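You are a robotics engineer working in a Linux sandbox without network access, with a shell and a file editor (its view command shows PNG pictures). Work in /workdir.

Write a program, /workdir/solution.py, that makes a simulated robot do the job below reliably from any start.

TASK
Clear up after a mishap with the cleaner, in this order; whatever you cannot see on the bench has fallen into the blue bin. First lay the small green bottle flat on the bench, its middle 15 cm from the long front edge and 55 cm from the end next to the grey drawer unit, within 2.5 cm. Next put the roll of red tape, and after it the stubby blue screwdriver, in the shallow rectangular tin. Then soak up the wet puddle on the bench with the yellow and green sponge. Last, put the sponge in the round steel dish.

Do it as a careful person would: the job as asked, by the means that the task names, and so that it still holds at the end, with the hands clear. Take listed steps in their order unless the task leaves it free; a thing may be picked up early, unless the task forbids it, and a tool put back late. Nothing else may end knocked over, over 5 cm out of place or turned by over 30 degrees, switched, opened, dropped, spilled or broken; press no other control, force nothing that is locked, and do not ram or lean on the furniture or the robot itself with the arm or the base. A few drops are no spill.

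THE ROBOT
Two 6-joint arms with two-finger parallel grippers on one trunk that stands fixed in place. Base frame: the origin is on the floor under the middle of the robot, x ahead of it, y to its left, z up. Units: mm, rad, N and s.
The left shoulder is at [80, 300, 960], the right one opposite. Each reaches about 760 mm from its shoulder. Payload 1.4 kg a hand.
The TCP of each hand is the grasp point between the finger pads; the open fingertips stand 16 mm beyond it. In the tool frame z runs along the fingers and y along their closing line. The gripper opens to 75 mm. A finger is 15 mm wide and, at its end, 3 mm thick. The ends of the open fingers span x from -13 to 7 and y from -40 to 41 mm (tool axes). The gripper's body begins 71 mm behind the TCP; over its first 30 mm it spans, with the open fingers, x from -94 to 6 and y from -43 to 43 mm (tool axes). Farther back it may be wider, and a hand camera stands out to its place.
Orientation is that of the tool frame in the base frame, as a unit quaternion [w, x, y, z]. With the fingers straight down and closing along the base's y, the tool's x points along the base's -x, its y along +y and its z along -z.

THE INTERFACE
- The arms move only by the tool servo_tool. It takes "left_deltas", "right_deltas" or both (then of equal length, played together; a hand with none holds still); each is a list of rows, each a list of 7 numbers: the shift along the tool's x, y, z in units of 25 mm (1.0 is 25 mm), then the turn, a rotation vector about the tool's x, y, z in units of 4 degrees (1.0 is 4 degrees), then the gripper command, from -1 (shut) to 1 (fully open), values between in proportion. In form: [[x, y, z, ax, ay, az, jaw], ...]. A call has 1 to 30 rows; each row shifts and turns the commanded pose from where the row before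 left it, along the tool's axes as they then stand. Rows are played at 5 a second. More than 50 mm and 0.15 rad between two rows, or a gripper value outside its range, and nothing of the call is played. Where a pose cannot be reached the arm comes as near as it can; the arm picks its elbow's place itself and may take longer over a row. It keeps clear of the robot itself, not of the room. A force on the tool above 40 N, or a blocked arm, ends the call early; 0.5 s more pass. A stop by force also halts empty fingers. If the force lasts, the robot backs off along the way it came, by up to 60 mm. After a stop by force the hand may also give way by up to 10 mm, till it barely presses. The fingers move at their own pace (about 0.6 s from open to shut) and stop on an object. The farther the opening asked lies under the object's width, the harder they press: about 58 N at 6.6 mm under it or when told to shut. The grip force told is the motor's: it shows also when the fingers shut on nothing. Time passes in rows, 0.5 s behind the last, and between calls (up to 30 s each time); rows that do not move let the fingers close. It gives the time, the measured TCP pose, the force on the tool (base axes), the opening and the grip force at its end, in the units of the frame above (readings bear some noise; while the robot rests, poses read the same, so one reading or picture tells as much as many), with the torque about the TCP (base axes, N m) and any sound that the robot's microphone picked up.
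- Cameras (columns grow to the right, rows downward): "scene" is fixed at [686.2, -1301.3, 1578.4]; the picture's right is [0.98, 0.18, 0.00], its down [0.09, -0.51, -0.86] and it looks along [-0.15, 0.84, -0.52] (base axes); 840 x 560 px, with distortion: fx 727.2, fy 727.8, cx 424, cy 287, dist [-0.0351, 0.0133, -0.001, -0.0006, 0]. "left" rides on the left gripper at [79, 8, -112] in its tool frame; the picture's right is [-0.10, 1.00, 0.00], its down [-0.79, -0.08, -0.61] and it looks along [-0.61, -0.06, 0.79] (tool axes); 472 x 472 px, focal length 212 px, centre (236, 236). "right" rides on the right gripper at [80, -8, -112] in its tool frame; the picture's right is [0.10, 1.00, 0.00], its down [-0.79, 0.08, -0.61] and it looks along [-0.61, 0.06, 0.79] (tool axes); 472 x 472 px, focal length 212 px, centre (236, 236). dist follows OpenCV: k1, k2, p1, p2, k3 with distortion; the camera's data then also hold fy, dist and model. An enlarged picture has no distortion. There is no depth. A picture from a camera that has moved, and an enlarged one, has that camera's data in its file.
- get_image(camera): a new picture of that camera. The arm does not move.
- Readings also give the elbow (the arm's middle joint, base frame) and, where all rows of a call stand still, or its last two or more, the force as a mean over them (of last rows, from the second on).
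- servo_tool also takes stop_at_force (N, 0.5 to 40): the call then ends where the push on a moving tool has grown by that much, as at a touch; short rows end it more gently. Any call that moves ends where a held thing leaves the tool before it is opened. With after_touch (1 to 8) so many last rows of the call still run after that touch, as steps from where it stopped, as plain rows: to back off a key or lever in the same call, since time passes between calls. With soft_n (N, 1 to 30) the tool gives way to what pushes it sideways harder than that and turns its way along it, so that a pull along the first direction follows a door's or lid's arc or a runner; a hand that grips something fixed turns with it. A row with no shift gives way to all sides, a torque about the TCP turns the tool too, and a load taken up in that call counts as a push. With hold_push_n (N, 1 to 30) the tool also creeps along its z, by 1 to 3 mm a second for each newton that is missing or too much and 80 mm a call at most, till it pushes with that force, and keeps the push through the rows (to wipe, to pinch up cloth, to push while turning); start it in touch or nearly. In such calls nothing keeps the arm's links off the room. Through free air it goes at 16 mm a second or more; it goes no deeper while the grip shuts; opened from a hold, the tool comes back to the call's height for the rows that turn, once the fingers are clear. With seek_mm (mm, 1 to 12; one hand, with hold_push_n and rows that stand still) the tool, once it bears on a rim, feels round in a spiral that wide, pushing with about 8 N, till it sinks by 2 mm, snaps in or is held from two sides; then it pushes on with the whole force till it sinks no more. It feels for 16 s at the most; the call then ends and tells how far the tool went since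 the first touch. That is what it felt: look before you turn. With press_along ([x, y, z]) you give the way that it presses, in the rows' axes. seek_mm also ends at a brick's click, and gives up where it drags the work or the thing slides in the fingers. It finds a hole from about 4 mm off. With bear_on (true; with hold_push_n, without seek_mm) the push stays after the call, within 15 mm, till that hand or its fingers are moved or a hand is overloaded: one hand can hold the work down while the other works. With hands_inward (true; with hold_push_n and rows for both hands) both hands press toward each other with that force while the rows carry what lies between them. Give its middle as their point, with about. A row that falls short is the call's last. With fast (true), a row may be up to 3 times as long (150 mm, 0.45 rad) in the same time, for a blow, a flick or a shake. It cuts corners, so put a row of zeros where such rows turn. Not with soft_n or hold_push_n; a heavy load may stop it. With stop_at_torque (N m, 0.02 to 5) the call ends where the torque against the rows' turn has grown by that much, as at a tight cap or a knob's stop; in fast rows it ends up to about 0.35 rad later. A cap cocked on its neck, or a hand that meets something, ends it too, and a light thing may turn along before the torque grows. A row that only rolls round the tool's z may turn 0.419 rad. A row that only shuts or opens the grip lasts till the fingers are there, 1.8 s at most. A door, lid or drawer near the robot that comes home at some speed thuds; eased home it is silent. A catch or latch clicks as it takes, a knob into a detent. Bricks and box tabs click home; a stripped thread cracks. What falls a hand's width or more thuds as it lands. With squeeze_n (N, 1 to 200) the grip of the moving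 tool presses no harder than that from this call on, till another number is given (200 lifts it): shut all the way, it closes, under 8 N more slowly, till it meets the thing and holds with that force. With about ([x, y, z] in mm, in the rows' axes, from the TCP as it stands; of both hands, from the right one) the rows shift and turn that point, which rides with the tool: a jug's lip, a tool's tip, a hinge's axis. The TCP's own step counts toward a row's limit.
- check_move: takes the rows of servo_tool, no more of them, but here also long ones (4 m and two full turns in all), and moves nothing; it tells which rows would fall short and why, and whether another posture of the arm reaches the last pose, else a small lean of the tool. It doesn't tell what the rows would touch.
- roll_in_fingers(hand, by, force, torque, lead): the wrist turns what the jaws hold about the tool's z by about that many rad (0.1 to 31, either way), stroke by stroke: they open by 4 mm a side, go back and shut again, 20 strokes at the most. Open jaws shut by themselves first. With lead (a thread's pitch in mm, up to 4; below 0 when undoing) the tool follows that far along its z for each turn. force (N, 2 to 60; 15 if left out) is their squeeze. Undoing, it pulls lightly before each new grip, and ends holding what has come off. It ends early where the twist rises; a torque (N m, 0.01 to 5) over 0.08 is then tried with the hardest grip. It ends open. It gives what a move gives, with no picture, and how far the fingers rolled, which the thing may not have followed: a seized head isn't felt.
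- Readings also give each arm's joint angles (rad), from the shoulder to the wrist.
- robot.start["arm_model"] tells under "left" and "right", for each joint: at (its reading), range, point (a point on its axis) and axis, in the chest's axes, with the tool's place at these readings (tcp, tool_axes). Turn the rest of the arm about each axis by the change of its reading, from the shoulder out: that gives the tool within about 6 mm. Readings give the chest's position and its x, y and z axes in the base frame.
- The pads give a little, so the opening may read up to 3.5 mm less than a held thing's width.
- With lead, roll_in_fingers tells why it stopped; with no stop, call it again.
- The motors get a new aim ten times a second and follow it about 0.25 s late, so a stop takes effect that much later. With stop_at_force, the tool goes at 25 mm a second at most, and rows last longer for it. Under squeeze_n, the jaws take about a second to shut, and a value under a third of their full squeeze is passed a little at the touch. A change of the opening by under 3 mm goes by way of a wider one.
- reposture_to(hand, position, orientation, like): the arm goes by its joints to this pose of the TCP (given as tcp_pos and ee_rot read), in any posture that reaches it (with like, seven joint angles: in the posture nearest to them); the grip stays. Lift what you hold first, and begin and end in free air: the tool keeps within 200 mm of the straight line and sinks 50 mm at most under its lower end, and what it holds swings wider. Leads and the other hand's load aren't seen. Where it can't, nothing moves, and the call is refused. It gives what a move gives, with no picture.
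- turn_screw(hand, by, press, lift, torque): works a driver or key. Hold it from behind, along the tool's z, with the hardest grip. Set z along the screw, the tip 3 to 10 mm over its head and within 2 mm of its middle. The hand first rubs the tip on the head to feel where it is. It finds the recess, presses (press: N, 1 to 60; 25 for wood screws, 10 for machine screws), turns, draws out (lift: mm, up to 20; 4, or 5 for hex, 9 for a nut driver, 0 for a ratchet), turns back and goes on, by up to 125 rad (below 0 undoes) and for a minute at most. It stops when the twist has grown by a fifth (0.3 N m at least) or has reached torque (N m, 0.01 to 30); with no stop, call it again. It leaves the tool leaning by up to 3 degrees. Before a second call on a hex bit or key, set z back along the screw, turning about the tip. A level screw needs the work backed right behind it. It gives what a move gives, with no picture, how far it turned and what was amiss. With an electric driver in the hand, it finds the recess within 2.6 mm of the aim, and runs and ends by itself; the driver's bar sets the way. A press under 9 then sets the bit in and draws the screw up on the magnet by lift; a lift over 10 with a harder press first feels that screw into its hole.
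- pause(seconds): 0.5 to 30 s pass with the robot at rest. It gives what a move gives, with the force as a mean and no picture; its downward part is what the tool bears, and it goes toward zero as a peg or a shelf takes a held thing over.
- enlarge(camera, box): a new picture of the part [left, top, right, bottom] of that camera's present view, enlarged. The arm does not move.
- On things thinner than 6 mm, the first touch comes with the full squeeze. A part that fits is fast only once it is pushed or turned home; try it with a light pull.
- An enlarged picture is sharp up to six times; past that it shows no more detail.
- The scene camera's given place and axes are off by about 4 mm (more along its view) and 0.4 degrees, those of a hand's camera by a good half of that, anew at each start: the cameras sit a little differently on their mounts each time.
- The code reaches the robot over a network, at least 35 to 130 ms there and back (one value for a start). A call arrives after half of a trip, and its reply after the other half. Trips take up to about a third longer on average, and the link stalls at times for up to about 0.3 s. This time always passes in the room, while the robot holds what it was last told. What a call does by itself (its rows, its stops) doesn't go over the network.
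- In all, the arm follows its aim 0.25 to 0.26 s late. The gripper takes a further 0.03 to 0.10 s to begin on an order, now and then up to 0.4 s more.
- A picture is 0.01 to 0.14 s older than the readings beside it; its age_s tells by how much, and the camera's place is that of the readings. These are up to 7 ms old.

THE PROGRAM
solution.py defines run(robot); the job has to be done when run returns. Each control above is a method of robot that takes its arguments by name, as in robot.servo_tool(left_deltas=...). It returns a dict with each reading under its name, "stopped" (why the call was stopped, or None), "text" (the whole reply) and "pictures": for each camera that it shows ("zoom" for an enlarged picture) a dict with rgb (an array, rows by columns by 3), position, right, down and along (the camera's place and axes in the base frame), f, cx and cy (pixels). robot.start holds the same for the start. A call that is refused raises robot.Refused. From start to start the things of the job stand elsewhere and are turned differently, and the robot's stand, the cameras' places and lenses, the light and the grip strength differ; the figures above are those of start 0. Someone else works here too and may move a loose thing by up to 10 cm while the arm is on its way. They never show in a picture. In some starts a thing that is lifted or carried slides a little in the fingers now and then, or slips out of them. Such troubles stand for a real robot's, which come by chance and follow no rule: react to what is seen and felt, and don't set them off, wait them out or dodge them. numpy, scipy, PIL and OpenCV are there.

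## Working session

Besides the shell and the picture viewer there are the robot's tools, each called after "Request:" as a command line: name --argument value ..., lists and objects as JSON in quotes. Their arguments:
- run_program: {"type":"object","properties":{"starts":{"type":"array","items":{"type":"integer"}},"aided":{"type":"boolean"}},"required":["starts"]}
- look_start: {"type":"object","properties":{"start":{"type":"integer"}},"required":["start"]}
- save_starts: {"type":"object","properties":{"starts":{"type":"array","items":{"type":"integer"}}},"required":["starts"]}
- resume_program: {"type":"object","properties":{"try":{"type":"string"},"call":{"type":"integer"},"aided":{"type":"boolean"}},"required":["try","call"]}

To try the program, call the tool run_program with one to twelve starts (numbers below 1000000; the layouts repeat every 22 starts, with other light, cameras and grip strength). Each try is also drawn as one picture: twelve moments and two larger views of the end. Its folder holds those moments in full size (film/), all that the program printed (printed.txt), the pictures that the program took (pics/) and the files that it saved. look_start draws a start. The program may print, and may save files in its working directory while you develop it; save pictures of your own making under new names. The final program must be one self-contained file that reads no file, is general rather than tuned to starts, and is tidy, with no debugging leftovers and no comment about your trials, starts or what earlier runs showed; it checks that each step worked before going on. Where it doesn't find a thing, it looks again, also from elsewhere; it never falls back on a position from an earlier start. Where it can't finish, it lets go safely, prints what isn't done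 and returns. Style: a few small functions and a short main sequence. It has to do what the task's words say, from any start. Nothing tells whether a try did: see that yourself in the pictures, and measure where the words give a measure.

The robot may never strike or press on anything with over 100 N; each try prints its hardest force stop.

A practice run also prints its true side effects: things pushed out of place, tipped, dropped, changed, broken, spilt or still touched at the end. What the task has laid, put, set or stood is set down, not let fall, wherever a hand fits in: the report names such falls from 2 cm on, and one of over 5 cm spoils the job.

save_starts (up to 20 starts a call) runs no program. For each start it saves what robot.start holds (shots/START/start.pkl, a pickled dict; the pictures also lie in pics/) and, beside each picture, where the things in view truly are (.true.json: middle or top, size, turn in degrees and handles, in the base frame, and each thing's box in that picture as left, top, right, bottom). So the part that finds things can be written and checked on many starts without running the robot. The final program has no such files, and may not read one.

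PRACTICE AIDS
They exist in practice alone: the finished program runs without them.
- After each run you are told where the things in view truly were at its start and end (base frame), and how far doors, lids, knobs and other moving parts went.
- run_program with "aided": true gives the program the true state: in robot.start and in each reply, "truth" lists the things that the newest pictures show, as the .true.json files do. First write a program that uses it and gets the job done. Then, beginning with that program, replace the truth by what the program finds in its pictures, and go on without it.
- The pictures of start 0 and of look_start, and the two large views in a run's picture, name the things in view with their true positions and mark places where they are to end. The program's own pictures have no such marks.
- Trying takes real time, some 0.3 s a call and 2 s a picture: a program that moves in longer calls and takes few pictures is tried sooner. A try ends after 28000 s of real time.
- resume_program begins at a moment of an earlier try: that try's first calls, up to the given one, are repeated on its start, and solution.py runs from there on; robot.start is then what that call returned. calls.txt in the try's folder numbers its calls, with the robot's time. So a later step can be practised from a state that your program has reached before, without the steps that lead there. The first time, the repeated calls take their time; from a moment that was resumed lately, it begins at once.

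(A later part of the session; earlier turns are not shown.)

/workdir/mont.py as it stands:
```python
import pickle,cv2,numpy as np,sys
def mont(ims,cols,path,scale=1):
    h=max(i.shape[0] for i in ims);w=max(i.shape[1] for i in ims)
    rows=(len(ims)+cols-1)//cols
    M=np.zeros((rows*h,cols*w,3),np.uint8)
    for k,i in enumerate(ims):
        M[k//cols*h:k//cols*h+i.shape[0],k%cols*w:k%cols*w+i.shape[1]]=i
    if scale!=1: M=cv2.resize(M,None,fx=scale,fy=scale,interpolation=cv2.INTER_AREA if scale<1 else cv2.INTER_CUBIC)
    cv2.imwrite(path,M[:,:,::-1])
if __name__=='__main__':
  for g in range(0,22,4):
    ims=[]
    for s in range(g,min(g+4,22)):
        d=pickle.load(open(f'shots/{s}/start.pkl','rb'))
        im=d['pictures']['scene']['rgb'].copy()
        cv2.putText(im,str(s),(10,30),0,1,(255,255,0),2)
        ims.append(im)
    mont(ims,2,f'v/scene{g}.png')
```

```bash
cd /workdir && ls && cat build.sh && cat p1_see.py
```

```text
__pycache__
build.sh
cache.py
dev.py
explib.py
jl.py
mont.py
p1_see.py
p2_move.py
pics
runs
shots
show.py
slam.py
solution.py
start0
t1.py
t2.py
tools.py
truepose.py
v
x1.py
x2.py
x3.py
x4.py
#!/bin/bash
# usage: build.sh task_part [dev]
cd /workdir; cat p1_see.py p2_move.py $1 > solution.py; [ "$2" = dev ] && cat dev.py >> solution.py; python3 -m py_compile solution.py && wc -l solution.py
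"""Clear the bench: lay the bottle down, tin the tape and the screwdriver, wipe the puddle.

The arms' readings are some degrees off, so every hand picture is first tied to the earlier
ones by the speckle of the bench top. Things are then found by matching their outlines in
top-down views, and grips are chosen for reach and clearance. Units: mm and degrees.
"""
from dataclasses import dataclass

import cv2
import numpy as np
from scipy.optimize import least_squares
from scipy.spatial.distance import cdist
from scipy.spatial.transform import Rotation

BENCH_Z = 760.0
GOAL_FROM_FRONT, GOAL_FROM_END = 150.0, 550.0


# ---------------------------------------------------------------- the things

def ring(radius, z, n=24):
    a = np.linspace(0, 2 * np.pi, n, endpoint=False)
    return np.c_[radius * np.cos(a), radius * np.sin(a), np.full(n, z)]


def oblong(length, width, corner, z):
    arc = ring(corner, z) @ turn(7.5).T
    return arc + np.sign(arc) * [length / 2 - corner, width / 2 - corner, 0]


def rod(height, *sections):
    """Points of a round body that lies along x, from its (x, radius) sections."""
    return np.vstack([ring(r, x)[:, ::-1] + [0, 0, height] for x, r in sections])


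def turn(yaw):
    return Rotation.from_euler("z", yaw, degrees=True).as_matrix()


@dataclass(eq=False)
class Thing:
    name: str
    parts: list           # (colour, corners of a convex part), painted in this order
    level: float          # height above its support of the plane in which it is matched
    symmetry: int         # it looks the same after this turn; 0 if round
    pose: tuple = None    # (place of its foot, yaw) when last seen

    def placed(self, points, pose=None):
        foot, yaw = pose or self.pose
        return points @ turn(yaw).T + foot

    @property
    def corners(self):
        return np.vstack([points for _, points in self.parts])


BIN = Thing("blue bin", [("blue", np.r_[oblong(240, 200, 12, 85), oblong(240, 200, 12, 3)])], 85, 180)
TIN = Thing("tin", [("steel", np.r_[oblong(125, 92, 12, 32), oblong(123, 90, 12, 3)]),
                    ("rim", oblong(124, 91, 12, 32))], 32, 180)
DISH = Thing("dish", [("steel", np.r_[ring(74, 42), ring(60, 2)]), ("rim", ring(74, 42, 48))], 42, 0)
BOTTLE = Thing("bottle", [("green", rod(22, (-56, 22), (20, 22), (42, 12))),
                          ("white", rod(22, (44, 13), (60, 13)))], 22, 360)
TAPE = Thing("tape", [("red", np.r_[ring(31, 0), ring(31, 19)]), (None, ring(21, 19))], 19, 0)
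DRIVER = Thing("screwdriver", [("edge", rod(16.5, (31, 4), (71, 4))),
                               ("cobalt", rod(16.5, (-24, 8), (-15, 16))),
                               ("cobalt", rod(16.5, (20, 13.5), (31, 13.5))),
                               ("black", rod(16.5, (-14, 17), (2, 17.5), (19, 13.5)))], 16.5, 360)
SPONGE = Thing("sponge", [("foam", np.r_[oblong(90, 60, 6, 0), oblong(90, 60, 6, 32)])], 32, 180)


def inside(vessel, xy):
    outline = vessel.placed(vessel.corners)[:, :2].astype(np.float32)
    return cv2.pointPolygonTest(cv2.convexHull(outline), tuple(map(float, xy[:2])), False) > 0


def support_z(xy):
    """Height of the bench, or of the floor of the vessel that stands at xy."""
    for vessel, floor in ((BIN, 4), (TIN, 2), (DISH, 2)):
        if vessel.pose and inside(vessel, xy):
            return BENCH_Z + floor
    return BENCH_Z


# ---------------------------------------------------------------- pictures

def ramp(value, off, on):
    return np.clip((value - off) / (on - off), 0, 1)


def colour_maps(rgb, bench):
    """How well each pixel fits each named colour (0 to 1), judged against the bench's colour."""
    r, g, b = np.log((cv2.GaussianBlur(rgb, (0, 0), 0.7) + 3) / bench).transpose(2, 0, 1)
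    light, rg, bg = (r + g + b) / 3, r - g, b - g
    plain = ramp(np.maximum(abs(rg), abs(bg)), 0.24, 0.15)
    green = ramp(-rg, 0.17, 0.33) * ramp(-bg, 0.04, 0.16)
    yellow = ramp(-bg, 0.3, 0.5) * ramp(rg, 0.42, 0.3)
    edge = ramp(np.hypot(cv2.Sobel(light, -1, 1, 0), cv2.Sobel(light, -1, 0, 1)), 0.15, 0.6)
    return {"green": green, "foam": np.maximum(green, yellow), "edge": edge, "rim": edge,
            "red": ramp(rg, 0.45, 0.8) * ramp(bg, -0.4, -0.25),
            "blue": ramp(b - r, 0.12, 0.3) * ramp(bg, 0.03, 0.12),
            "cobalt": ramp(bg, 0.38, 0.5),
            "white": ramp(light, -0.6, -0.3) * ramp(bg, 0.0, 0.05) * plain,
            "black": ramp(light, -0.85, -1.1) * plain,
            "steel": ramp(light, -0.1, -0.45) * ramp(light, -2.0, -1.5) * plain,
            "bench": ramp(light, -0.7, -0.5) * plain, "light": light, "cool": b - r}


def grid(centre, half, step, z):
    """A square of points at height z; columns run along x, rows along y."""
    ticks = np.arange(-round(half / step), round(half / step) + 1) * step
    x, y = np.meshgrid(ticks + centre[0], ticks + centre[1])
    return np.dstack([x, y, np.full_like(x, z)])


class View:
    """A hand picture, and the error (shift, turn about the TCP) of the pose read with it."""

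    def __init__(self, picture, tcp, in_the_way, error):
        self.picture, self.tcp, self.error = picture, tcp, error
        self.axes = np.array([picture["right"], picture["down"], picture["along"]])
        self.centre = np.array([picture["cx"], picture["cy"]]) - 0.5
        rgb = picture["rgb"].astype(np.float32)
        self.free = np.ones(rgb.shape[:2], np.float32)
        for body in in_the_way:
            outline = self.project(body, np.zeros(6)).clip(-3000, 3000).astype(np.int32)
            cv2.fillConvexPoly(self.free, cv2.convexHull(outline), 0)
        self.free = cv2.erode(self.free, np.ones((9, 9)))
        pixels = rgb[self.free > 0]
        low, high = np.percentile(pixels.min(1), [80, 97])
        bench = np.median(pixels[(pixels.min(1) >= low) & (pixels.min(1) <= high)], 0)
        self.maps = colour_maps(rgb, bench)
        self.find_marks()

    def frame(self, error=None):
        error = self.error if error is None else error
        twist = cv2.Rodrigues(np.radians(error[3:]))[0]
        return self.tcp + error[:3] + twist @ (self.picture["position"] - self.tcp), self.axes @ twist.T

    def project(self, points, error=None):
        eye, axes = self.frame(error)
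        q = (points - eye) @ axes.T
        return q[..., :2] / np.maximum(q[..., 2:], 1) * self.picture["f"] + self.centre

    def on_bench(self, pixels, error=None):
        eye, axes = self.frame(error)
        rays = np.c_[(pixels - self.centre) / self.picture["f"], np.ones(len(pixels))] @ axes
        return eye + rays * (BENCH_Z - eye[2]) / np.minimum(rays[:, 2:], -0.01)

    def top_down(self, points, *colours):
        """Which of the points are in plain sight, and the named colour maps there."""
        pixels = self.project(points).astype(np.float32)
        images = [self.free] + [self.maps[c] for c in colours]
        return [cv2.remap(image, pixels, None, cv2.INTER_LINEAR) for image in images]

    def find_marks(self, step=1.5):
        """SIFT features of the bench's speckle, taken from a top-down view."""
        eye, _ = self.frame()
        half = min(2.2 * (eye[2] - BENCH_Z), 480)
        points = grid(eye, half, step, BENCH_Z)
        free, bench, light = self.top_down(points, "bench", "light")
        usable = (free * bench > 0.9) & (np.linalg.norm(points[..., :2] - eye[:2], axis=2) < half)
        usable = cv2.erode(usable.astype(np.uint8), np.ones((5, 5)))
        speckle = np.clip(128 + 900.0 * usable * (light - local_mean(light, usable, 10 / step)), 0, 255)
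        sift = cv2.SIFT_create(1500, contrastThreshold=0.02)
        keys = list({k.pt: k for k in sift.detect(speckle.astype(np.uint8), usable)}.values())
        for key in keys:
            key.angle = 0
        keys, self.descriptors = sift.compute(speckle.astype(np.uint8), keys)
        self.marks = self.project(np.array([(*k.pt, 0) for k in keys]).reshape(-1, 3) * step + points[0, 0])


def local_mean(image, weight, sigma):
    weight = weight.astype(np.float32)
    return cv2.GaussianBlur(image * weight, (0, 0), sigma) / (cv2.GaussianBlur(weight, (0, 0), sigma) + 1e-4)


def common_marks(a, b, most=50):
    """Pixels of the same bench marks in two views; None if they share too few."""
    if min(len(a.marks), len(b.marks)) < 12:
        return None
    at_a, at_b = a.on_bench(a.marks)[:, :2], b.on_bench(b.marks)[:, :2]
    near = (cdist(at_a, at_b) < 70).astype(np.uint8)
    rivals = cv2.BFMatcher().knnMatch(a.descriptors, b.descriptors, 2, mask=near)
    pairs = np.array([(m[0].queryIdx, m[0].trainIdx) for m in rivals
                      if len(m) == 2 and m[0].distance < 0.8 * m[1].distance])
    if len(pairs) < 12:
        return None
    _, fits = cv2.findHomography(at_a[pairs[:, 0]], at_b[pairs[:, 1]], cv2.RANSAC, 2.0)
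    if fits is None or fits.sum() < 12:
        return None
    pairs = np.random.default_rng(0).permutation(pairs[fits.ravel() > 0])[:most]
    return a.marks[pairs[:, 0]], b.marks[pairs[:, 1]]


def align(views, fixed, shift_sd, turn_sd):
    """Adjust the errors of views till their bench marks agree, also with the fixed views."""
    links = [(a, b, common_marks(a, b)) for i, b in enumerate(views) for a in fixed + views[:i]
             if np.linalg.norm(a.tcp - b.tcp) < 400]
    links = [link for link in links if link[2]]
    expected = np.array([view.error for view in views])

    def misfit(change):
        change = change.reshape(-1, 6)
        for view, error in zip(views, expected + change):
            view.error = error
        gaps = [(b.project(a.on_bench(in_a)) - in_b).ravel() for a, b, (in_a, in_b) in links]
        return np.concatenate([(change / np.repeat([shift_sd, turn_sd], 3)).ravel()]
                              + [gap / (1 + gap ** 2) ** 0.25 for gap in gaps])

    misfit(least_squares(misfit, np.zeros(expected.size), max_nfev=20).x)
    return links


# ---------------------------------------------------------------- finding things

def template(thing, pose, eye, step):
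    """Weights for each colour: plus along the inside of the outline seen from eye, minus outside."""
    middle = pose[0] + [0, 0, thing.level]
    outlines = []
    for colour, points in thing.parts:
        rays = thing.placed(points, pose) - eye
        flat = eye + rays * (middle[2] - eye[2]) / np.minimum(rays[:, 2:], -20) - middle
        outlines.append((colour, flat[:, :2].clip(-250, 250) / step))
    half = int(max(abs(outline).max() for _, outline in outlines) + 8 / step)
    masks = {colour: np.zeros((2 * half + 1,) * 2, np.uint8) for colour, _ in outlines if colour}
    for colour, outline in outlines:
        hull = cv2.convexHull(((outline + half) * 16).astype(np.int32))
        if colour == "rim":
            cv2.polylines(masks[colour], [hull], True, 1, max(1, round(2 / step)), shift=4)
        else:
            for name, mask in masks.items():
                cv2.fillConvexPoly(mask, hull, int(name == colour), shift=4)
    weights = []
    for mask in masks.values():
        inner = (mask > 0) & (cv2.distanceTransform(mask, cv2.DIST_L2, 3) <= 9 / step)
        outer = (mask == 0) & (cv2.distanceTransform(1 - mask, cv2.DIST_L2, 3) <= 6.5 / step)
        weights.append(inner / max(inner.sum(), 1) - outer / outer.sum())
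    return np.dstack(weights).astype(np.float32) / (2 * len(weights))


def best_match(view, thing, centre, radius, yaws, step):
    """Score (up to 1) and pose of the best match within radius of centre."""
    foot = np.array([centre[0], centre[1], BENCH_Z if thing in (BIN, TIN, DISH) else support_z(centre)])
    stencils = [template(thing, (foot, yaw), view.frame()[0], step) for yaw in yaws]
    margin, reach = max(len(s) for s in stencils) // 2, round(radius / step)
    points = grid(foot, (margin + reach) * step, step, foot[2] + thing.level)
    free, *maps = view.top_down(points, *dict.fromkeys(colour for colour, _ in thing.parts if colour))
    votes = np.dstack([free * (2 * m - 1) for m in maps])
    results = []
    for yaw, stencil in zip(yaws, stencils):
        cut = slice(margin - len(stencil) // 2, len(votes) - margin + len(stencil) // 2)
        _, score, _, at = cv2.minMaxLoc(cv2.matchTemplate(votes[cut, cut], stencil, cv2.TM_CCORR))
        results.append((score, (foot + np.append(np.array(at) - reach, 0) * step, yaw)))
    return max(results, key=lambda result: result[0])


def match(view, thing, centre, radius):
    """Coarse to fine search for a thing in one view."""
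    spread = np.arange(-3, 4) if thing.symmetry else np.zeros(1)
    score, (foot, yaw) = best_match(view, thing, centre, radius, range(0, thing.symmetry or 1, 10), 3)
    for radius, yaw_step, step in ((30, 5, 2), (6, 1.5, 1)):
        score, (foot, yaw) = best_match(view, thing, foot, radius, yaw + yaw_step * spread, step)
    return score, (foot, yaw)
```

```bash
cd /workdir && cat p2_move.py && cat dev.py && cat x4.py && cat show.py
```

```text
# ---------------------------------------------------------------- the arms

DOWN = np.diag([-1.0, 1.0, -1.0])
TRAVEL_Z = BENCH_Z + 150
WIDE_OPEN = 75
FRICTION_LAG = np.array([0.2, 0.7, 0, 0.3, 0.15, 0.3, 0.25])  # degrees, shoulder to wrist


def attitude(yaw, tilt=(0, 0)):
    """Tool axes: fingers down and closing along y, turned by yaw, tipped by a rotation vector."""
    return Rotation.from_rotvec([*tilt, 0], degrees=True).as_matrix() @ turn(yaw) @ DOWN


def yaw_and_tilt(axes):
    """The inverse of attitude, as one array."""
    fingers = axes[:, 2]
    tilt = np.array([fingers[1], -fingers[0]]) / max(np.hypot(*fingers[:2]), 1e-9)
    tilt *= np.degrees(np.arccos(np.clip(-fingers[2], -1, 1)))
    level = axes.T @ attitude(0, tilt)
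    return np.array([np.degrees(np.arctan2(level[1, 0], level[0, 0])), *tilt])


def hand_bodies(opening):
    """Convex outlines of the two fingers and the gripper's body, in the tool frame."""
    finger = np.array([[7, 0, 16], [-10, 0, 16], [7, 3, 16], [-10, 3, 16], [8, 0, -60], [8, 28, -58],
                       [-88, 0, -60], [-88, 24, -60]]) + [0, opening / 2, 0]
    body = np.array([[x, y, z] for x in (-94, 6) for y in (-55, 55) for z in (-62, -190)])
    return [finger, finger * [1, -1, 1], body]


class Arm:
    """One arm. Poses are (tcp, axes) in the frame that the aligned pictures agree on."""

    def __init__(self, robot, side):
        self.robot, self.side, self.reading = robot, side, robot.start
        self.shoulder = np.array([60, 300 if side == "left" else -300, 960])
        self.error = np.zeros(6)
        self.lead = np.zeros(7)
        self.opening = WIDE_OPEN
        self.load = []

    def read(self, name):
        return np.array(self.reading[f"{self.side}_{name}"], float)

    def read_pose(self):
        return self.read("tcp_pos"), Rotation.from_quat(np.roll(self.read("ee_rot"), -1)).as_matrix()

    def twist(self):
        return Rotation.from_rotvec(self.error[3:], degrees=True).as_matrix()

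    def pose(self):
        tcp, axes = self.read_pose()
        return tcp + self.error[:3], self.twist() @ axes

    def spare_reach(self, tcp, axes):
        """Margins, in mm or degrees, to the limits of the arm's stretch and of the wrist's roll."""
        axes = self.twist().T @ axes
        wrist = tcp - self.error[:3] + axes @ [-44, 0, -166.4] - self.shoulder
        radius = np.hypot(wrist[..., 0], wrist[..., 1])
        outward = wrist * [1, 1, 0] / radius[..., None]
        lean = np.arctan2((axes[..., 2] * outward).sum(-1), -axes[..., 2, 2])
        out, up = radius - 20 - 74 * np.sin(lean), wrist[..., 2] + 74 * np.cos(lean)
        span = np.hypot(out, up)
        forearm = np.arctan2(up, out) - np.arccos(np.clip((span ** 2 - 6192) / (504 * span), -1, 1))
        across = np.cross([0, 0, 1], outward)
        roll = np.arctan2((axes[..., 0] * across).sum(-1), (axes[..., 1] * across).sum(-1))
        return np.minimum(505 - span, 8 - np.degrees(forearm - lean)), 116 - abs(np.degrees(roll))

    def bearing(self, point):
        return np.degrees(np.arctan2(point[1] - self.shoulder[1], point[0] - self.shoulder[0]))

    def within_reach(self, tcp, axes):
        """These axes, leant outward as little as needed to reach tcp."""
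        leans = np.arange(0, 60, 0.5)[:, None] * turn(self.bearing(tcp) - 90)[:, 0]
        choices = Rotation.from_rotvec(leans, degrees=True).as_matrix() @ axes
        return choices[np.minimum(self.spare_reach(tcp, choices)[0], 0).argmax()]

    def jacobian(self, joints):
        """How the tool shifts and turns, in its own axes, for one degree of each joint."""
        model = {name: np.array(value) for name, value in self.robot.start["arm_model"][self.side].items()}
        tcp, axes, columns = model["tcp"], model["tool_axes"].T, []
        for point, axis, angle in reversed(list(zip(model["point"], model["axis"], joints - model["at"]))):
            columns.insert(0, np.r_[np.radians(np.cross(axis, tcp - point)) @ axes, axis @ axes])
            spin = Rotation.from_rotvec(axis * angle).as_matrix()
            tcp, axes = point + spin @ (tcp - point), spin @ axes
        return np.array(columns).T

    def step(self, here, there):
        """The shift and turn from one pose to another, in the tool's axes as they are read."""
        swing = Rotation.from_matrix(here[1].T @ there[1]).as_rotvec(degrees=True)
        return np.r_[(there[0] - here[0]) @ self.twist().T @ here[1], swing]

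    def play(self, steps, damping=0.01, **options):
        """Run steps, leading each joint by its friction; tells whether they ran without a stop."""
        joints, rows = self.read("joint angles"), []
        for step in steps:
            jacobian = self.jacobian(joints)
            motion = np.linalg.solve(jacobian.T @ jacobian + damping * np.eye(7), jacobian.T @ step)
            lead = np.clip(self.lead + 5 * motion, -FRICTION_LAG, FRICTION_LAG)
            row = jacobian @ (motion + lead - self.lead) / [25, 25, 25, 4, 4, 4]
            rows.append([*row.tolist(), float(self.opening / WIDE_OPEN * 2 - 1)])
            joints, self.lead = joints + np.radians(motion), lead
        for first in range(0, len(rows), 30):
            self.reading = self.robot.servo_tool(**{f"{self.side}_deltas": rows[first:first + 30]}, **options)
            if self.reading["stopped"]:
                return False
        return True

    def move(self, tcp, axes, stride=25):
        """Go along a straight line, leaning outward where the reach demands it."""
        here, steps = self.pose(), []
        start, end = np.r_[here[0], yaw_and_tilt(here[1])], np.r_[tcp, yaw_and_tilt(axes)]
        count = int(max(np.linalg.norm((end - start)[:3]) / stride, np.linalg.norm((end - start)[3:]) / 4)) + 1
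        for way in np.linspace(start, end, count + 1)[1:]:
            there = way[:3], self.within_reach(way[:3], attitude(way[3], way[4:]))
            step = self.step(here, there)
            pieces = int(np.linalg.norm(step[3:]) / 6) + 1
            steps += [step / pieces] * pieces
            here = there
        return self.play(steps)

    def settle(self, tcp, axes, stride=25, tolerance=2.0):
        """Move, then trim what is left over; tells whether nothing was in the way."""
        free = self.move(tcp, axes, stride)
        for _ in range(5):
            free = free and self.read("ft_force")[2] < 10
            if not free or np.linalg.norm(self.pose()[0] - tcp) < tolerance:
                break
            free = self.play([self.step(self.pose(), (tcp, self.within_reach(tcp, axes))) / 2] * 2, damping=1.0)
        return free

    def set_jaws(self, opening, **options):
        self.opening = opening
        self.play([np.zeros(6)] * 3, **options)

    def view(self):
        picture = self.robot.get_image(camera=self.side)["pictures"][self.side]
        tcp, axes = self.read_pose()
        bodies = hand_bodies(self.read("opening")) + self.load
        return View(picture, tcp, [body @ axes.T + tcp for body in bodies], self.error.copy())


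# ======== development wrapper (not part of the final program)
import pickle, traceback, time
np.set_printoptions(precision=1, suppress=True, linewidth=160)
NAMES={'steel bin':BIN,'cleaner tin':TIN,'screw dish':DISH,'cleaner bottle':BOTTLE,'insulating tape':TAPE,'stubby screwdriver':DRIVER,'sponge':SPONGE}
def truth(T):
    out={}
    for t in T:
        th=NAMES.get(t['name'])
        if not th: continue
        c=np.array(t['centre'],float);yaw=t.get('yaw',0)
        if th is SPONGE:
            k=np.array(t['corners'])[:,:2];e=max([k[1]-k[0],k[2]-k[1]],key=np.linalg.norm);yaw=np.degrees(np.arctan2(e[1],e[0]))
        if th is BOTTLE: yaw-=90
        if th is DRIVER: c=c-turn(yaw)[:,0]*24
        out[th]=(c,yaw)
    return out
class Rec:
    def __init__(s,robot):
        s.r=robot; s.log=[('start',{},robot.start)]; s.start=robot.start; s.Refused=robot.Refused; s.truth=truth(robot.start.get('truth',[]))
    def __getattr__(s,n):
        def f(**k):
            o=getattr(s.r,n)(**k); s.log.append((n,k,o))
            s.truth.update(truth(o.get('truth') or []))
            return o
        return f
_run=run
def run(robot):
    r=Rec(robot)
    try: _run(r)
    except Exception: traceback.print_exc(); print(traceback.format_exc())
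    finally: pickle.dump(r.log,open('log.pkl','wb'))


VIEWS=[]
def look(arm):
    v=arm.view()
    B=arm.robot.truth[BIN][0]
    keep=v.on_bench(v.marks)[:,0]>B[0]-130
    v.marks,v.descriptors=v.marks[keep],v.descriptors[keep]
    d=np.linalg.norm(v.tcp-arm.last)
    near=sorted(VIEWS,key=lambda w:np.linalg.norm(w.tcp-v.tcp))[:4]
    links=align([v],near,1+.025*d,.25+.008*d)
    arm.error=v.error.copy();arm.last=v.tcp;VIEWS.append(v)
    print('  look',arm.side,arm.pose()[0],'err',v.error,[len(l[2][0]) for l in links])
    return v
def rep(arm,label,tcp=None):
    p,a=arm.pose()
    print(label,len(arm.robot.log)-1,p,yaw_and_tilt(a),'' if tcp is None else p-tcp,'F',arm.read('ft_force'),'T',arm.read('wrist_torque')*10,'o',arm.read('opening'),arm.read('finger_force'),arm.reading['stopped'])
def lean(arm,p,yaw,l): 
    return attitude(yaw,l*turn(arm.bearing(p)-90)[:2,0])
def survey(left,right):
    for arm,bs in((right,(30,0,-32)),(left,(32,0,-30))):
        for b in bs:
            p=arm.shoulder+turn(b)@[400,0,30]
            arm.move(p,lean(arm,p,b,12));rep(arm,'sv',p)
            v=arm.view();VIEWS.append(v);arm.v=v;arm.last=v.tcp
    align(VIEWS,[],5,3)
    for arm in(left,right): arm.error=arm.v.error.copy()
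    for v in VIEWS: print(v.error)


def run(robot):
    left,right=Arm(robot,'left'),Arm(robot,'right');T=robot.truth
    survey(left,right)
    B=T[BIN][0]*[1,1,0]
    def over(arm,c,z,l=0,yaw=0):
        p=np.array([*c[:2],z]);ax=arm.within_reach(p,lean(arm,p,arm.bearing(p)+yaw,l));arm.move(p,ax);rep(arm,'over',p);look(arm);return p,ax
    over(left,T[SPONGE][0]-turn(left.bearing(T[SPONGE][0]))@[60,0,0],940)
    c=T[SPONGE][0];p=c+[0,0,14];ax=left.within_reach(p,attitude(left.bearing(p)));
    for h in (110,50):
        left.move(p+[0,0,h],ax,15);rep(left,'move',p+[0,0,h]);n=len(robot.log);left.settle(p+[0,0,h],ax);rep(left,'settle %d'%(len(robot.log)-n),p+[0,0,h]);look(left)
    left.move(p+[0,0,120],ax,15);rep(left,'up',p+[0,0,120])
    over(left,B+[-69,302,0],910)
    over(left,T[DISH][0],940)
    over(left,T[DISH][0]*[1,0,0]+B*[0,1,0]+[-30,660,0],940)
    over(right,T[TIN][0],940)
    over(right,B+[-20,0,0],940)
    p,ax=over(right,T[DRIVER][0]+[25,-15,0],910,0,-100)
    for h in (-40,-70):
        right.move(p+[0,0,h],ax,15);rep(right,'move',p+[0,0,h]);n=len(robot.log);right.settle(p+[0,0,h],ax);rep(right,'settle %d'%(len(robot.log)-n),p+[0,0,h]);look(right)
    right.move(p,ax,15);rep(right,'up',p)
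import sys,pickle,cv2
from mont import mont
L=pickle.load(open(f'runs/{sys.argv[1]}/log.pkl','rb'))
idx=[i for i,(n,k,o) in enumerate(L) if n=='get_image']
a=sys.argv[2]
if ':' in a: lo,hi=map(int,a.split(':')); sel=[i for i in idx if lo<=i<=hi]
else: sel=list(map(int,a.split(',')))
ims=[]
for i in sel:
    im=L[i][2]['pictures'][L[i][1]['camera']]['rgb'][:330].copy();cv2.putText(im,str(i),(5,22),0,.7,(255,255,0),2);ims.append(im)
mont(ims,int(sys.argv[3]) if len(sys.argv)>3 else 4,'v/show.png',float(sys.argv[4]) if len(sys.argv)>4 else 0.8);print(sel)
```

```bash
cd /workdir && cat t1.py && cat t2.py && cat jl.py && cat mont.py && ls runs | tr '\n' ' ' && cat runs/008_start27/printed.txt
```

```text
import sys,pickle,time
from p1_see import *
import p1_see as S
from tools import mont
def pose(r,h):
    q=r[h+'_ee_rot']; return np.array(r[h+'_tcp_pos'],float),Rotation.from_quat([q[1],q[2],q[3],q[0]])
def hand_shapes(o):
    f=np.array([[3,0,17],[-5,0,17],[0,4,17],[8,28,-58],[8,0,-60],[-70,0,-62],[-70,22,-62]])+[0,o/2,0]
    return [f,f*[1,-1,1],np.array([[x,y,z] for x in(-94,6) for y in(-65,65) for z in(-62,-140)])]
NAMES={'steel bin':BIN,'cleaner tin':TIN,'screw dish':DISH,'cleaner bottle':BOTTLE,'insulating tape':TAPE,'stubby screwdriver':DRIVER,'sponge':SPONGE}
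def truth(T):
    out={}
    for t in T:
        th=NAMES.get(t['name'])
        if not th: continue
        c=np.array(t['centre'],float);yaw=t.get('yaw',0)
        if th is SPONGE:
            k=np.array(t['corners'])[:,:2];e=max([k[1]-k[0],k[2]-k[1]],key=np.linalg.norm);yaw=np.degrees(np.arctan2(e[1],e[0]))
        if th is BOTTLE: yaw-=90
        if th is DRIVER: c=c-turn(yaw)[:,0]*24
        out[th]=(c,yaw)
    return out
if __name__=='__main__':
  for s in sys.argv[1:]:
    L=pickle.load(open(f'runs/{s}/log.pkl','rb'));V={};last=L[0][2];TT=truth(L[0][2]['truth']);t0=time.time()
    raw={}
    for i,(n,k,o) in enumerate(L):
        if 'left_tcp_pos' in o: last=o
        if n=='get_image':
            h=k['camera'];p,R=pose(last,h);raw[i]=(h,o['pictures'][h],p,[R.apply(b)+p for b in hand_shapes(last[h+'_opening'])])
    sv=[2,4,16,21,25,31,33]
    for i in sv: V[i]=View(*raw[i][1:],np.zeros(6))
    align([V[i] for i in sv],[],5,3)
    for i in raw:
        if i in sv: continue
        prev=V[max(j for j in V if j<i and raw[j][0]==raw[i][0])];d=np.linalg.norm(prev.tcp-raw[i][2])
        V[i]=View(*raw[i][1:],prev.error.copy());near=sorted([V[j] for j in V if j!=i],key=lambda v:np.linalg.norm(v.tcp-V[i].tcp))[:4]
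        align([V[i]],near,1+.025*d,.25+.008*d)
    print(s,'t',round(time.time()-t0,1))
    BIN.pose=None
    for th,idx in [(BIN,[2,4,6,8,12,25]),(TAPE,[4,6,8,10,12,14]),(BOTTLE,[4,6,8,10,12,14]),(DRIVER,[4,6,8,10,12,14]),(TIN,[2,21,23]),(SPONGE,[16,25,27,29]),(DISH,[25,31,33])]:
        out=[];t0=time.time()
        for i in idx:
            v=V[i];c=v.on_bench(np.array([[236,150.]]))[0]
            sc,(f,yaw)=match(v,th,c,300)
            if th is BIN and i==4: BIN.pose=(f,yaw)
            sy=th.symmetry or 1;dy=(yaw-TT[th][1]+sy/2)%sy-sy/2
            out.append('%d:%.2f(%.0f,%.0f,%.0f)'%(i,sc,*(f-TT[th][0])[:2],dy))
        print(' ',th.name[:6],' '.join(out),'t%.1f'%((time.time()-t0)/len(idx)))
import sys,pickle,time
from t1 import *
np.set_printoptions(precision=1,suppress=True,linewidth=150)
ims=[]
for s,bad in [('004_start1',8),('004_start16',8),('004_start6',14),('004_start7',14)]:
    L=pickle.load(open(f'runs/{s}/log.pkl','rb'));V={};last=L[0][2]
    raw={}
    for i,(n,k,o) in enumerate(L):
        if 'left_tcp_pos' in o: last=o
        if n=='get_image':
            h=k['camera'];p,R=pose(last,h);raw[i]=(h,o['pictures'][h],p,[R.apply(b)+p for b in hand_shapes(last[h+'_opening'])])
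    sv=[2,4,16,21,25,31,33]
    for i in sv: V[i]=View(*raw[i][1:],np.zeros(6))
    align([V[i] for i in sv],[],5,3)
    for i in raw:
        if i in sv or i>14: continue
        prev=V[max(j for j in V if j<i and raw[j][0]==raw[i][0])];d=np.linalg.norm(prev.tcp-raw[i][2])
        V[i]=View(*raw[i][1:],prev.error.copy());near=sorted([V[j] for j in V if j!=i],key=lambda v:np.linalg.norm(v.tcp-V[i].tcp))[:4]
        links=align([V[i]],near,1+.025*d,.25+.008*d)
        print(s,i,V[i].error,[len(l[2][0]) for l in links],[round(float(np.median(np.linalg.norm(b.project(a.on_bench(ia))-ib,axis=1))),1) for a,b,(ia,ib) in links])
        if i==bad:
            im=V[i].picture['rgb'].copy()
            for a,b,(ia,ib) in links:
                for p,q in zip(ib,b.project(a.on_bench(ia))):
                    cv2.circle(im,tuple(p.astype(int)),2,(255,0,0),-1);cv2.line(im,tuple(p.astype(int)),tuple(q.astype(int)),(255,255,0),1)
            ims.append(im)
mont(ims,4,'v/m2.png',1)
import pickle,sys,numpy as np
from scipy.spatial.transform import Rotation as Rot
np.set_printoptions(precision=2,suppress=True,linewidth=190)
def fk(M,q,chest):
    R=np.eye(3);t=np.zeros(3);J=[];ax=[];pt=[]
    for axis,point,at,a in zip(M['axis'],M['point'],M['at'],q):
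        u=R@np.array(axis);p=R@np.array(point)+t;ax.append(u);pt.append(p)
        S=Rot.from_rotvec(u*(a-at)).as_matrix();R=S@R;t=S@(t-p)+p
    tcp=R@np.array(M['tcp'])+t;A=R@np.array(M['tool_axes']).T
    J=np.array([np.r_[np.cross(u,tcp-p),u] for u,p in zip(ax,pt)]).T
    return tcp+chest,A,J
def ik(M,q,p,A,chest):
    q=np.array(q,float);k=[0,1,3,4,5,6]
    for _ in range(20):
        t,B,J=fk(M,q,chest);e=np.r_[p-t,Rot.from_matrix(A@B.T).as_rotvec()]
        q[k]+=np.linalg.solve(J[:,k],e).clip(-.2,.2)
    return q
def pose(r,h): return np.array(r[h+'_tcp_pos'],float),Rot.from_quat(np.roll(r[h+'_ee_rot'],-1)).as_matrix()
def table(run,h):
    L=pickle.load(open(f'runs/{run}/log.pkl','rb'));S=L[0][2];M=S['arm_model'][h];chest=np.array(S['chest position'])
    p,A=pose(S,h);out=[];qp=np.array(S[h+'_joint angles'])
    for i,(n,k,o) in enumerate(L):
        if n!='servo_tool' or h+'_deltas' not in k: continue
        for r in k[h+'_deltas']:
            p=p+A@np.array(r[:3])*25;A=A@Rot.from_rotvec(np.array(r[3:6])*4,degrees=True).as_matrix()
        q=np.array(o[h+'_joint angles']);qm=ik(M,q,*pose(o,h),chest);qc=ik(M,q,p,A,chest)
        out.append((i,qm,qc,qm-qp,o,k,qm-q));qp=qm
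        if o['stopped'] or 'hold_push_n' in k: break
    return out
if __name__=='__main__':
    L=pickle.load(open(f'runs/{sys.argv[1]}/log.pkl','rb'))
    k=[0,1,3,4,5,6]
    for i,qm,qc,dq,o,_,e in table(sys.argv[1],sys.argv[2]): print(i,'cmd-meas',np.degrees(qc-qm)[k],'moved',np.degrees(dq)[k].round(1),'fkerr',abs(np.degrees(e)).max().round(2))
import pickle,cv2,numpy as np,sys
def mont(ims,cols,path,scale=1):
    h=max(i.shape[0] for i in ims);w=max(i.shape[1] for i in ims)
    rows=(len(ims)+cols-1)//cols
    M=np.zeros((rows*h,cols*w,3),np.uint8)
    for k,i in enumerate(ims):
        M[k//cols*h:k//cols*h+i.shape[0],k%cols*w:k%cols*w+i.shape[1]]=i
    if scale!=1: M=cv2.resize(M,None,fx=scale,fy=scale,interpolation=cv2.INTER_AREA if scale<1 else cv2.INTER_CUBIC)
    cv2.imwrite(path,M[:,:,::-1])
if __name__=='__main__':
  for g in range(0,22,4):
    ims=[]
    for s in range(g,min(g+4,22)):
        d=pickle.load(open(f'shots/{s}/start.pkl','rb'))
        im=d['pictures']['scene']['rgb'].copy()
        cv2.putText(im,str(s),(10,30),0,1,(255,255,0),2)
        ims.append(im)
    mont(ims,2,f'v/scene{g}.png')
003_start0 004_start1 004_start16 004_start4 004_start6 004_start7 004_start9 005_start19 006_start1 007_start2 007_start3 007_start8 008_start0 008_start12 008_start17 008_start20 008_start27 008_start33 008_start35 008_start36 008_start7 008_start9 sv 1 [405.7 -99.9 988.8] [ 30.1   5.8 -10.6] [-0.7  0.1 -1.2] F [-8.9 -5.6 -4.7] T [1.2 0.  0.1] o 74.9 0.0 None
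sv 3 [ 460.  -300.3  986.8] [  0.5   0.3 -12. ] [ 0.  -0.3 -3.2] F [-4.5  0.9 -1.8] T [ 0.  -0.1  0. ] o 74.9 0.0 None
sv 5 [ 397.1 -512.2  993.9] [-32.3  -6.8 -10. ] [-2.1 -0.2  3.9] F [-5.8  4.5 -4.5] T [-0.3 -0.5  0.6] o 74.9 0.0 None
sv 7 [400.2 512.1 989.8] [ 31.9   6.5 -10.6] [ 1.   0.1 -0.2] F [-3.9 -1.1 -1.5] T [ 0.9 -0.1  0.3] o 75.0 0.1 None
sv 9 [460.7 298.9 991.9] [  0.5  -0.4 -12.1] [ 0.7 -1.1  1.9] F [-9.4  0.  -4.1] T [-0.3 -0.8  0.2] o 75.0 0.0 None
sv 11 [405.9  99.6 987.5] [-30.3  -5.4  -9.9] [-0.5 -0.4 -2.5] F [-6.5  4.3 -3.4] T [-0.5 -0.5 -0.3] o 75.0 0.1 None
[  3.7 -15.   -1.1  -5.1   4.3   1.1]
[-2.5 -2.9  1.2 -2.1  6.1  1.3]
[-1.1  9.8  3.   1.7  6.1  1.4]
[-1.1 -2.  -1.1 -1.8  1.8 -0.5]
[-0.8  3.  -0.  -0.1  2.3 -0.4]
[ 1.8  7.  -2.   1.5  1.9 -0.5]
over 13 [514.9 139.9 940.8] [-19.7  -4.2 -11.6] [1.4 0.8 0.8] F [-10.9   4.   -4.3] T [-0.1 -0.8 -0.2] o 75.0 0.2 None
  look left [514.4 139.2 940.8] err [ 1.3  6.3 -2.   1.2  2.2 -0.6] [50, 50, 50, 50]
move 15 [571.5 118.1 897.9] [-19.5  -6.5 -18.6] [ 1.5 -0.9 -2.1] F [10.3 -3.1  2.3] T [-0.2  1.  -0.1] o 75.0 0.1 None
settle 6 21 [572.8 117.8 905. ] [-19.7  -7.2 -19.7] [ 2.8 -1.2  5. ] F [ 0.6 -0.5  1.8] T [0.5 0.4 0.9] o 75.0 0.1 None
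  look left [573.2 119.6 902.2] err [ 1.7  8.1 -4.8  1.3  2.3 -0.6] [50, 50, 50, 46]
move 23 [564.9 118.4 832.8] [-19.5  -4.9 -13.8] [-5.1 -0.6 -7.2] F [-13.    6.3  -1.2] T [-0.2  0.1 -0.3] o 75.0 0.0 None
settle 6 29 [569.6 117.8 846.9] [-19.8  -5.6 -14.9] [-0.4 -1.2  6.9] F [ 4.7 -0.9 -1. ] T [ 0.3  0.1 -0.4] o 75.0 0.1 None
  look left [569.6 118.6 846.7] err [ 1.7  8.9 -5.   1.3  2.5 -0.5] [50, 50, 50, 50]
up 31 [573.1 118.3 911.2] [-19.2  -6.7 -20.4] [ 3.1 -0.7  1.2] F [14.4 -5.1  2.1] T [0.  0.7 0.4] o 75.0 0.0 None
over 32 [448.8 122.9 909.2] [-24.5   0.1   0.8] [-2.2  0.9 -0.8] F [10.9 -5.2  2.2] T [0.5 0.  0.2] o 75.0 0.1 None
  look left [449.5 122.1 912.8] err [ 2.4  8.1 -1.4  1.3  2.1 -0.4] [50, 50, 50, 50]
over 34 [493.3 338.2 939.7] [ 4.9  0.3 -1.5] [ 1.3  0.2 -0.3] F [-1.5 -0.4 -0.3] T [ 0.4 -0.4 -0.1] o 75.0 0.0 None
  look left [491.  333.4 941.5] err [ 0.1  3.3  0.4 -0.5  2.2 -0.4] [50, 50, 50, 50]
over 36 [464.4 482.4 940.9] [23.9  1.  -1.4] [2.4 2.4 0.9] F [-7.6 -3.2 -3.8] T [ 0.4 -0.9  0.5] o 75.0 0.0 None
  look left [464.3 479.5 939.9] err [-0.   0.4 -0.6 -1.7  1.7 -0.5] [50, 50, 50, 50]
over 38 [ 475.9 -492.4  938.1] [-25.2  -0.8  -2.6] [10.9 -3.4 -1.9] F [-12.4   6.   -5.5] T [-2.  -2.5 -0.7] o 74.9 0.1 None
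  look right [ 469.  -492.2  927.7] err [-8.  10.  -7.4  1.9  8.1  1.2] [50, 50]
over 40 [ 542.  -159.8  951.1] [ 14.3   5.1 -11.3] [42.  20.2 11.1] F [-17.7  -4.6 -10.5] T [  4.5 -14.7   0.8] o 74.9 0.0 None
  look right [ 532.5 -186.6  936.2] err [-17.5 -16.8 -22.3  -3.8   9.    1.2] [50, 50]
over 42 [ 441.5 -145.4  913.6] [-77.   -3.3  11.6] [-43.5 -14.4   3.6] F [ 2.   0.  -0.6] T [ 0.7 -2.4  0.3] o 74.9 0.0 None
  look right [ 453.1 -141.8  923. ] err [ -5.9 -13.2 -12.9  -0.9   3.8   0.9] [14]
move 44 [ 476.  -134.   870.4] [-78.5  -0.7   2.4] [-9.  -3.   0.4] F [-6.3 -2.7  0.2] T [0.7 0.4 0.3] o 74.9 0.0 None
settle 2 46 [ 485.3 -130.1  871.1] [-78.3   0.1  -0.3] [0.3 0.9 1.1] F [ 3.6  1.  -1. ] T [-0.3  0.2  0.1] o 74.9 0.1 None
  look right [ 484.5 -130.6  873. ] err [ -6.7 -13.7 -11.   -0.7   3.5   2.3] [50, 39]
move 48 [ 486.  -130.3  839.3] [-78.   0.  -0.] [ 1.   0.7 -0.7] F [ 1.2 -0.1  1.9] T [0.2 0.9 0.5] o 74.9 0.1 None
settle 1 49 [ 486.1 -131.5  838.6] [-78.9  -0.2  -0.1] [ 1.1 -0.5 -1.4] F [4.9 1.  0. ] T [0.2 0.5 0.5] o 74.9 0.2 None
  look right [ 487.  -128.9  838.1] err [ -5.8 -11.1 -11.5  -0.4   3.8   1.9] [50, 50]
up 51 [ 484.5 -132.9  910.7] [-78.2   0.3  -0.3] [-0.5 -1.9  0.7] F [ 7.5  2.6 -0.3] T [ 0.2  0.2 -0.1] o 74.9 0.0 None
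```

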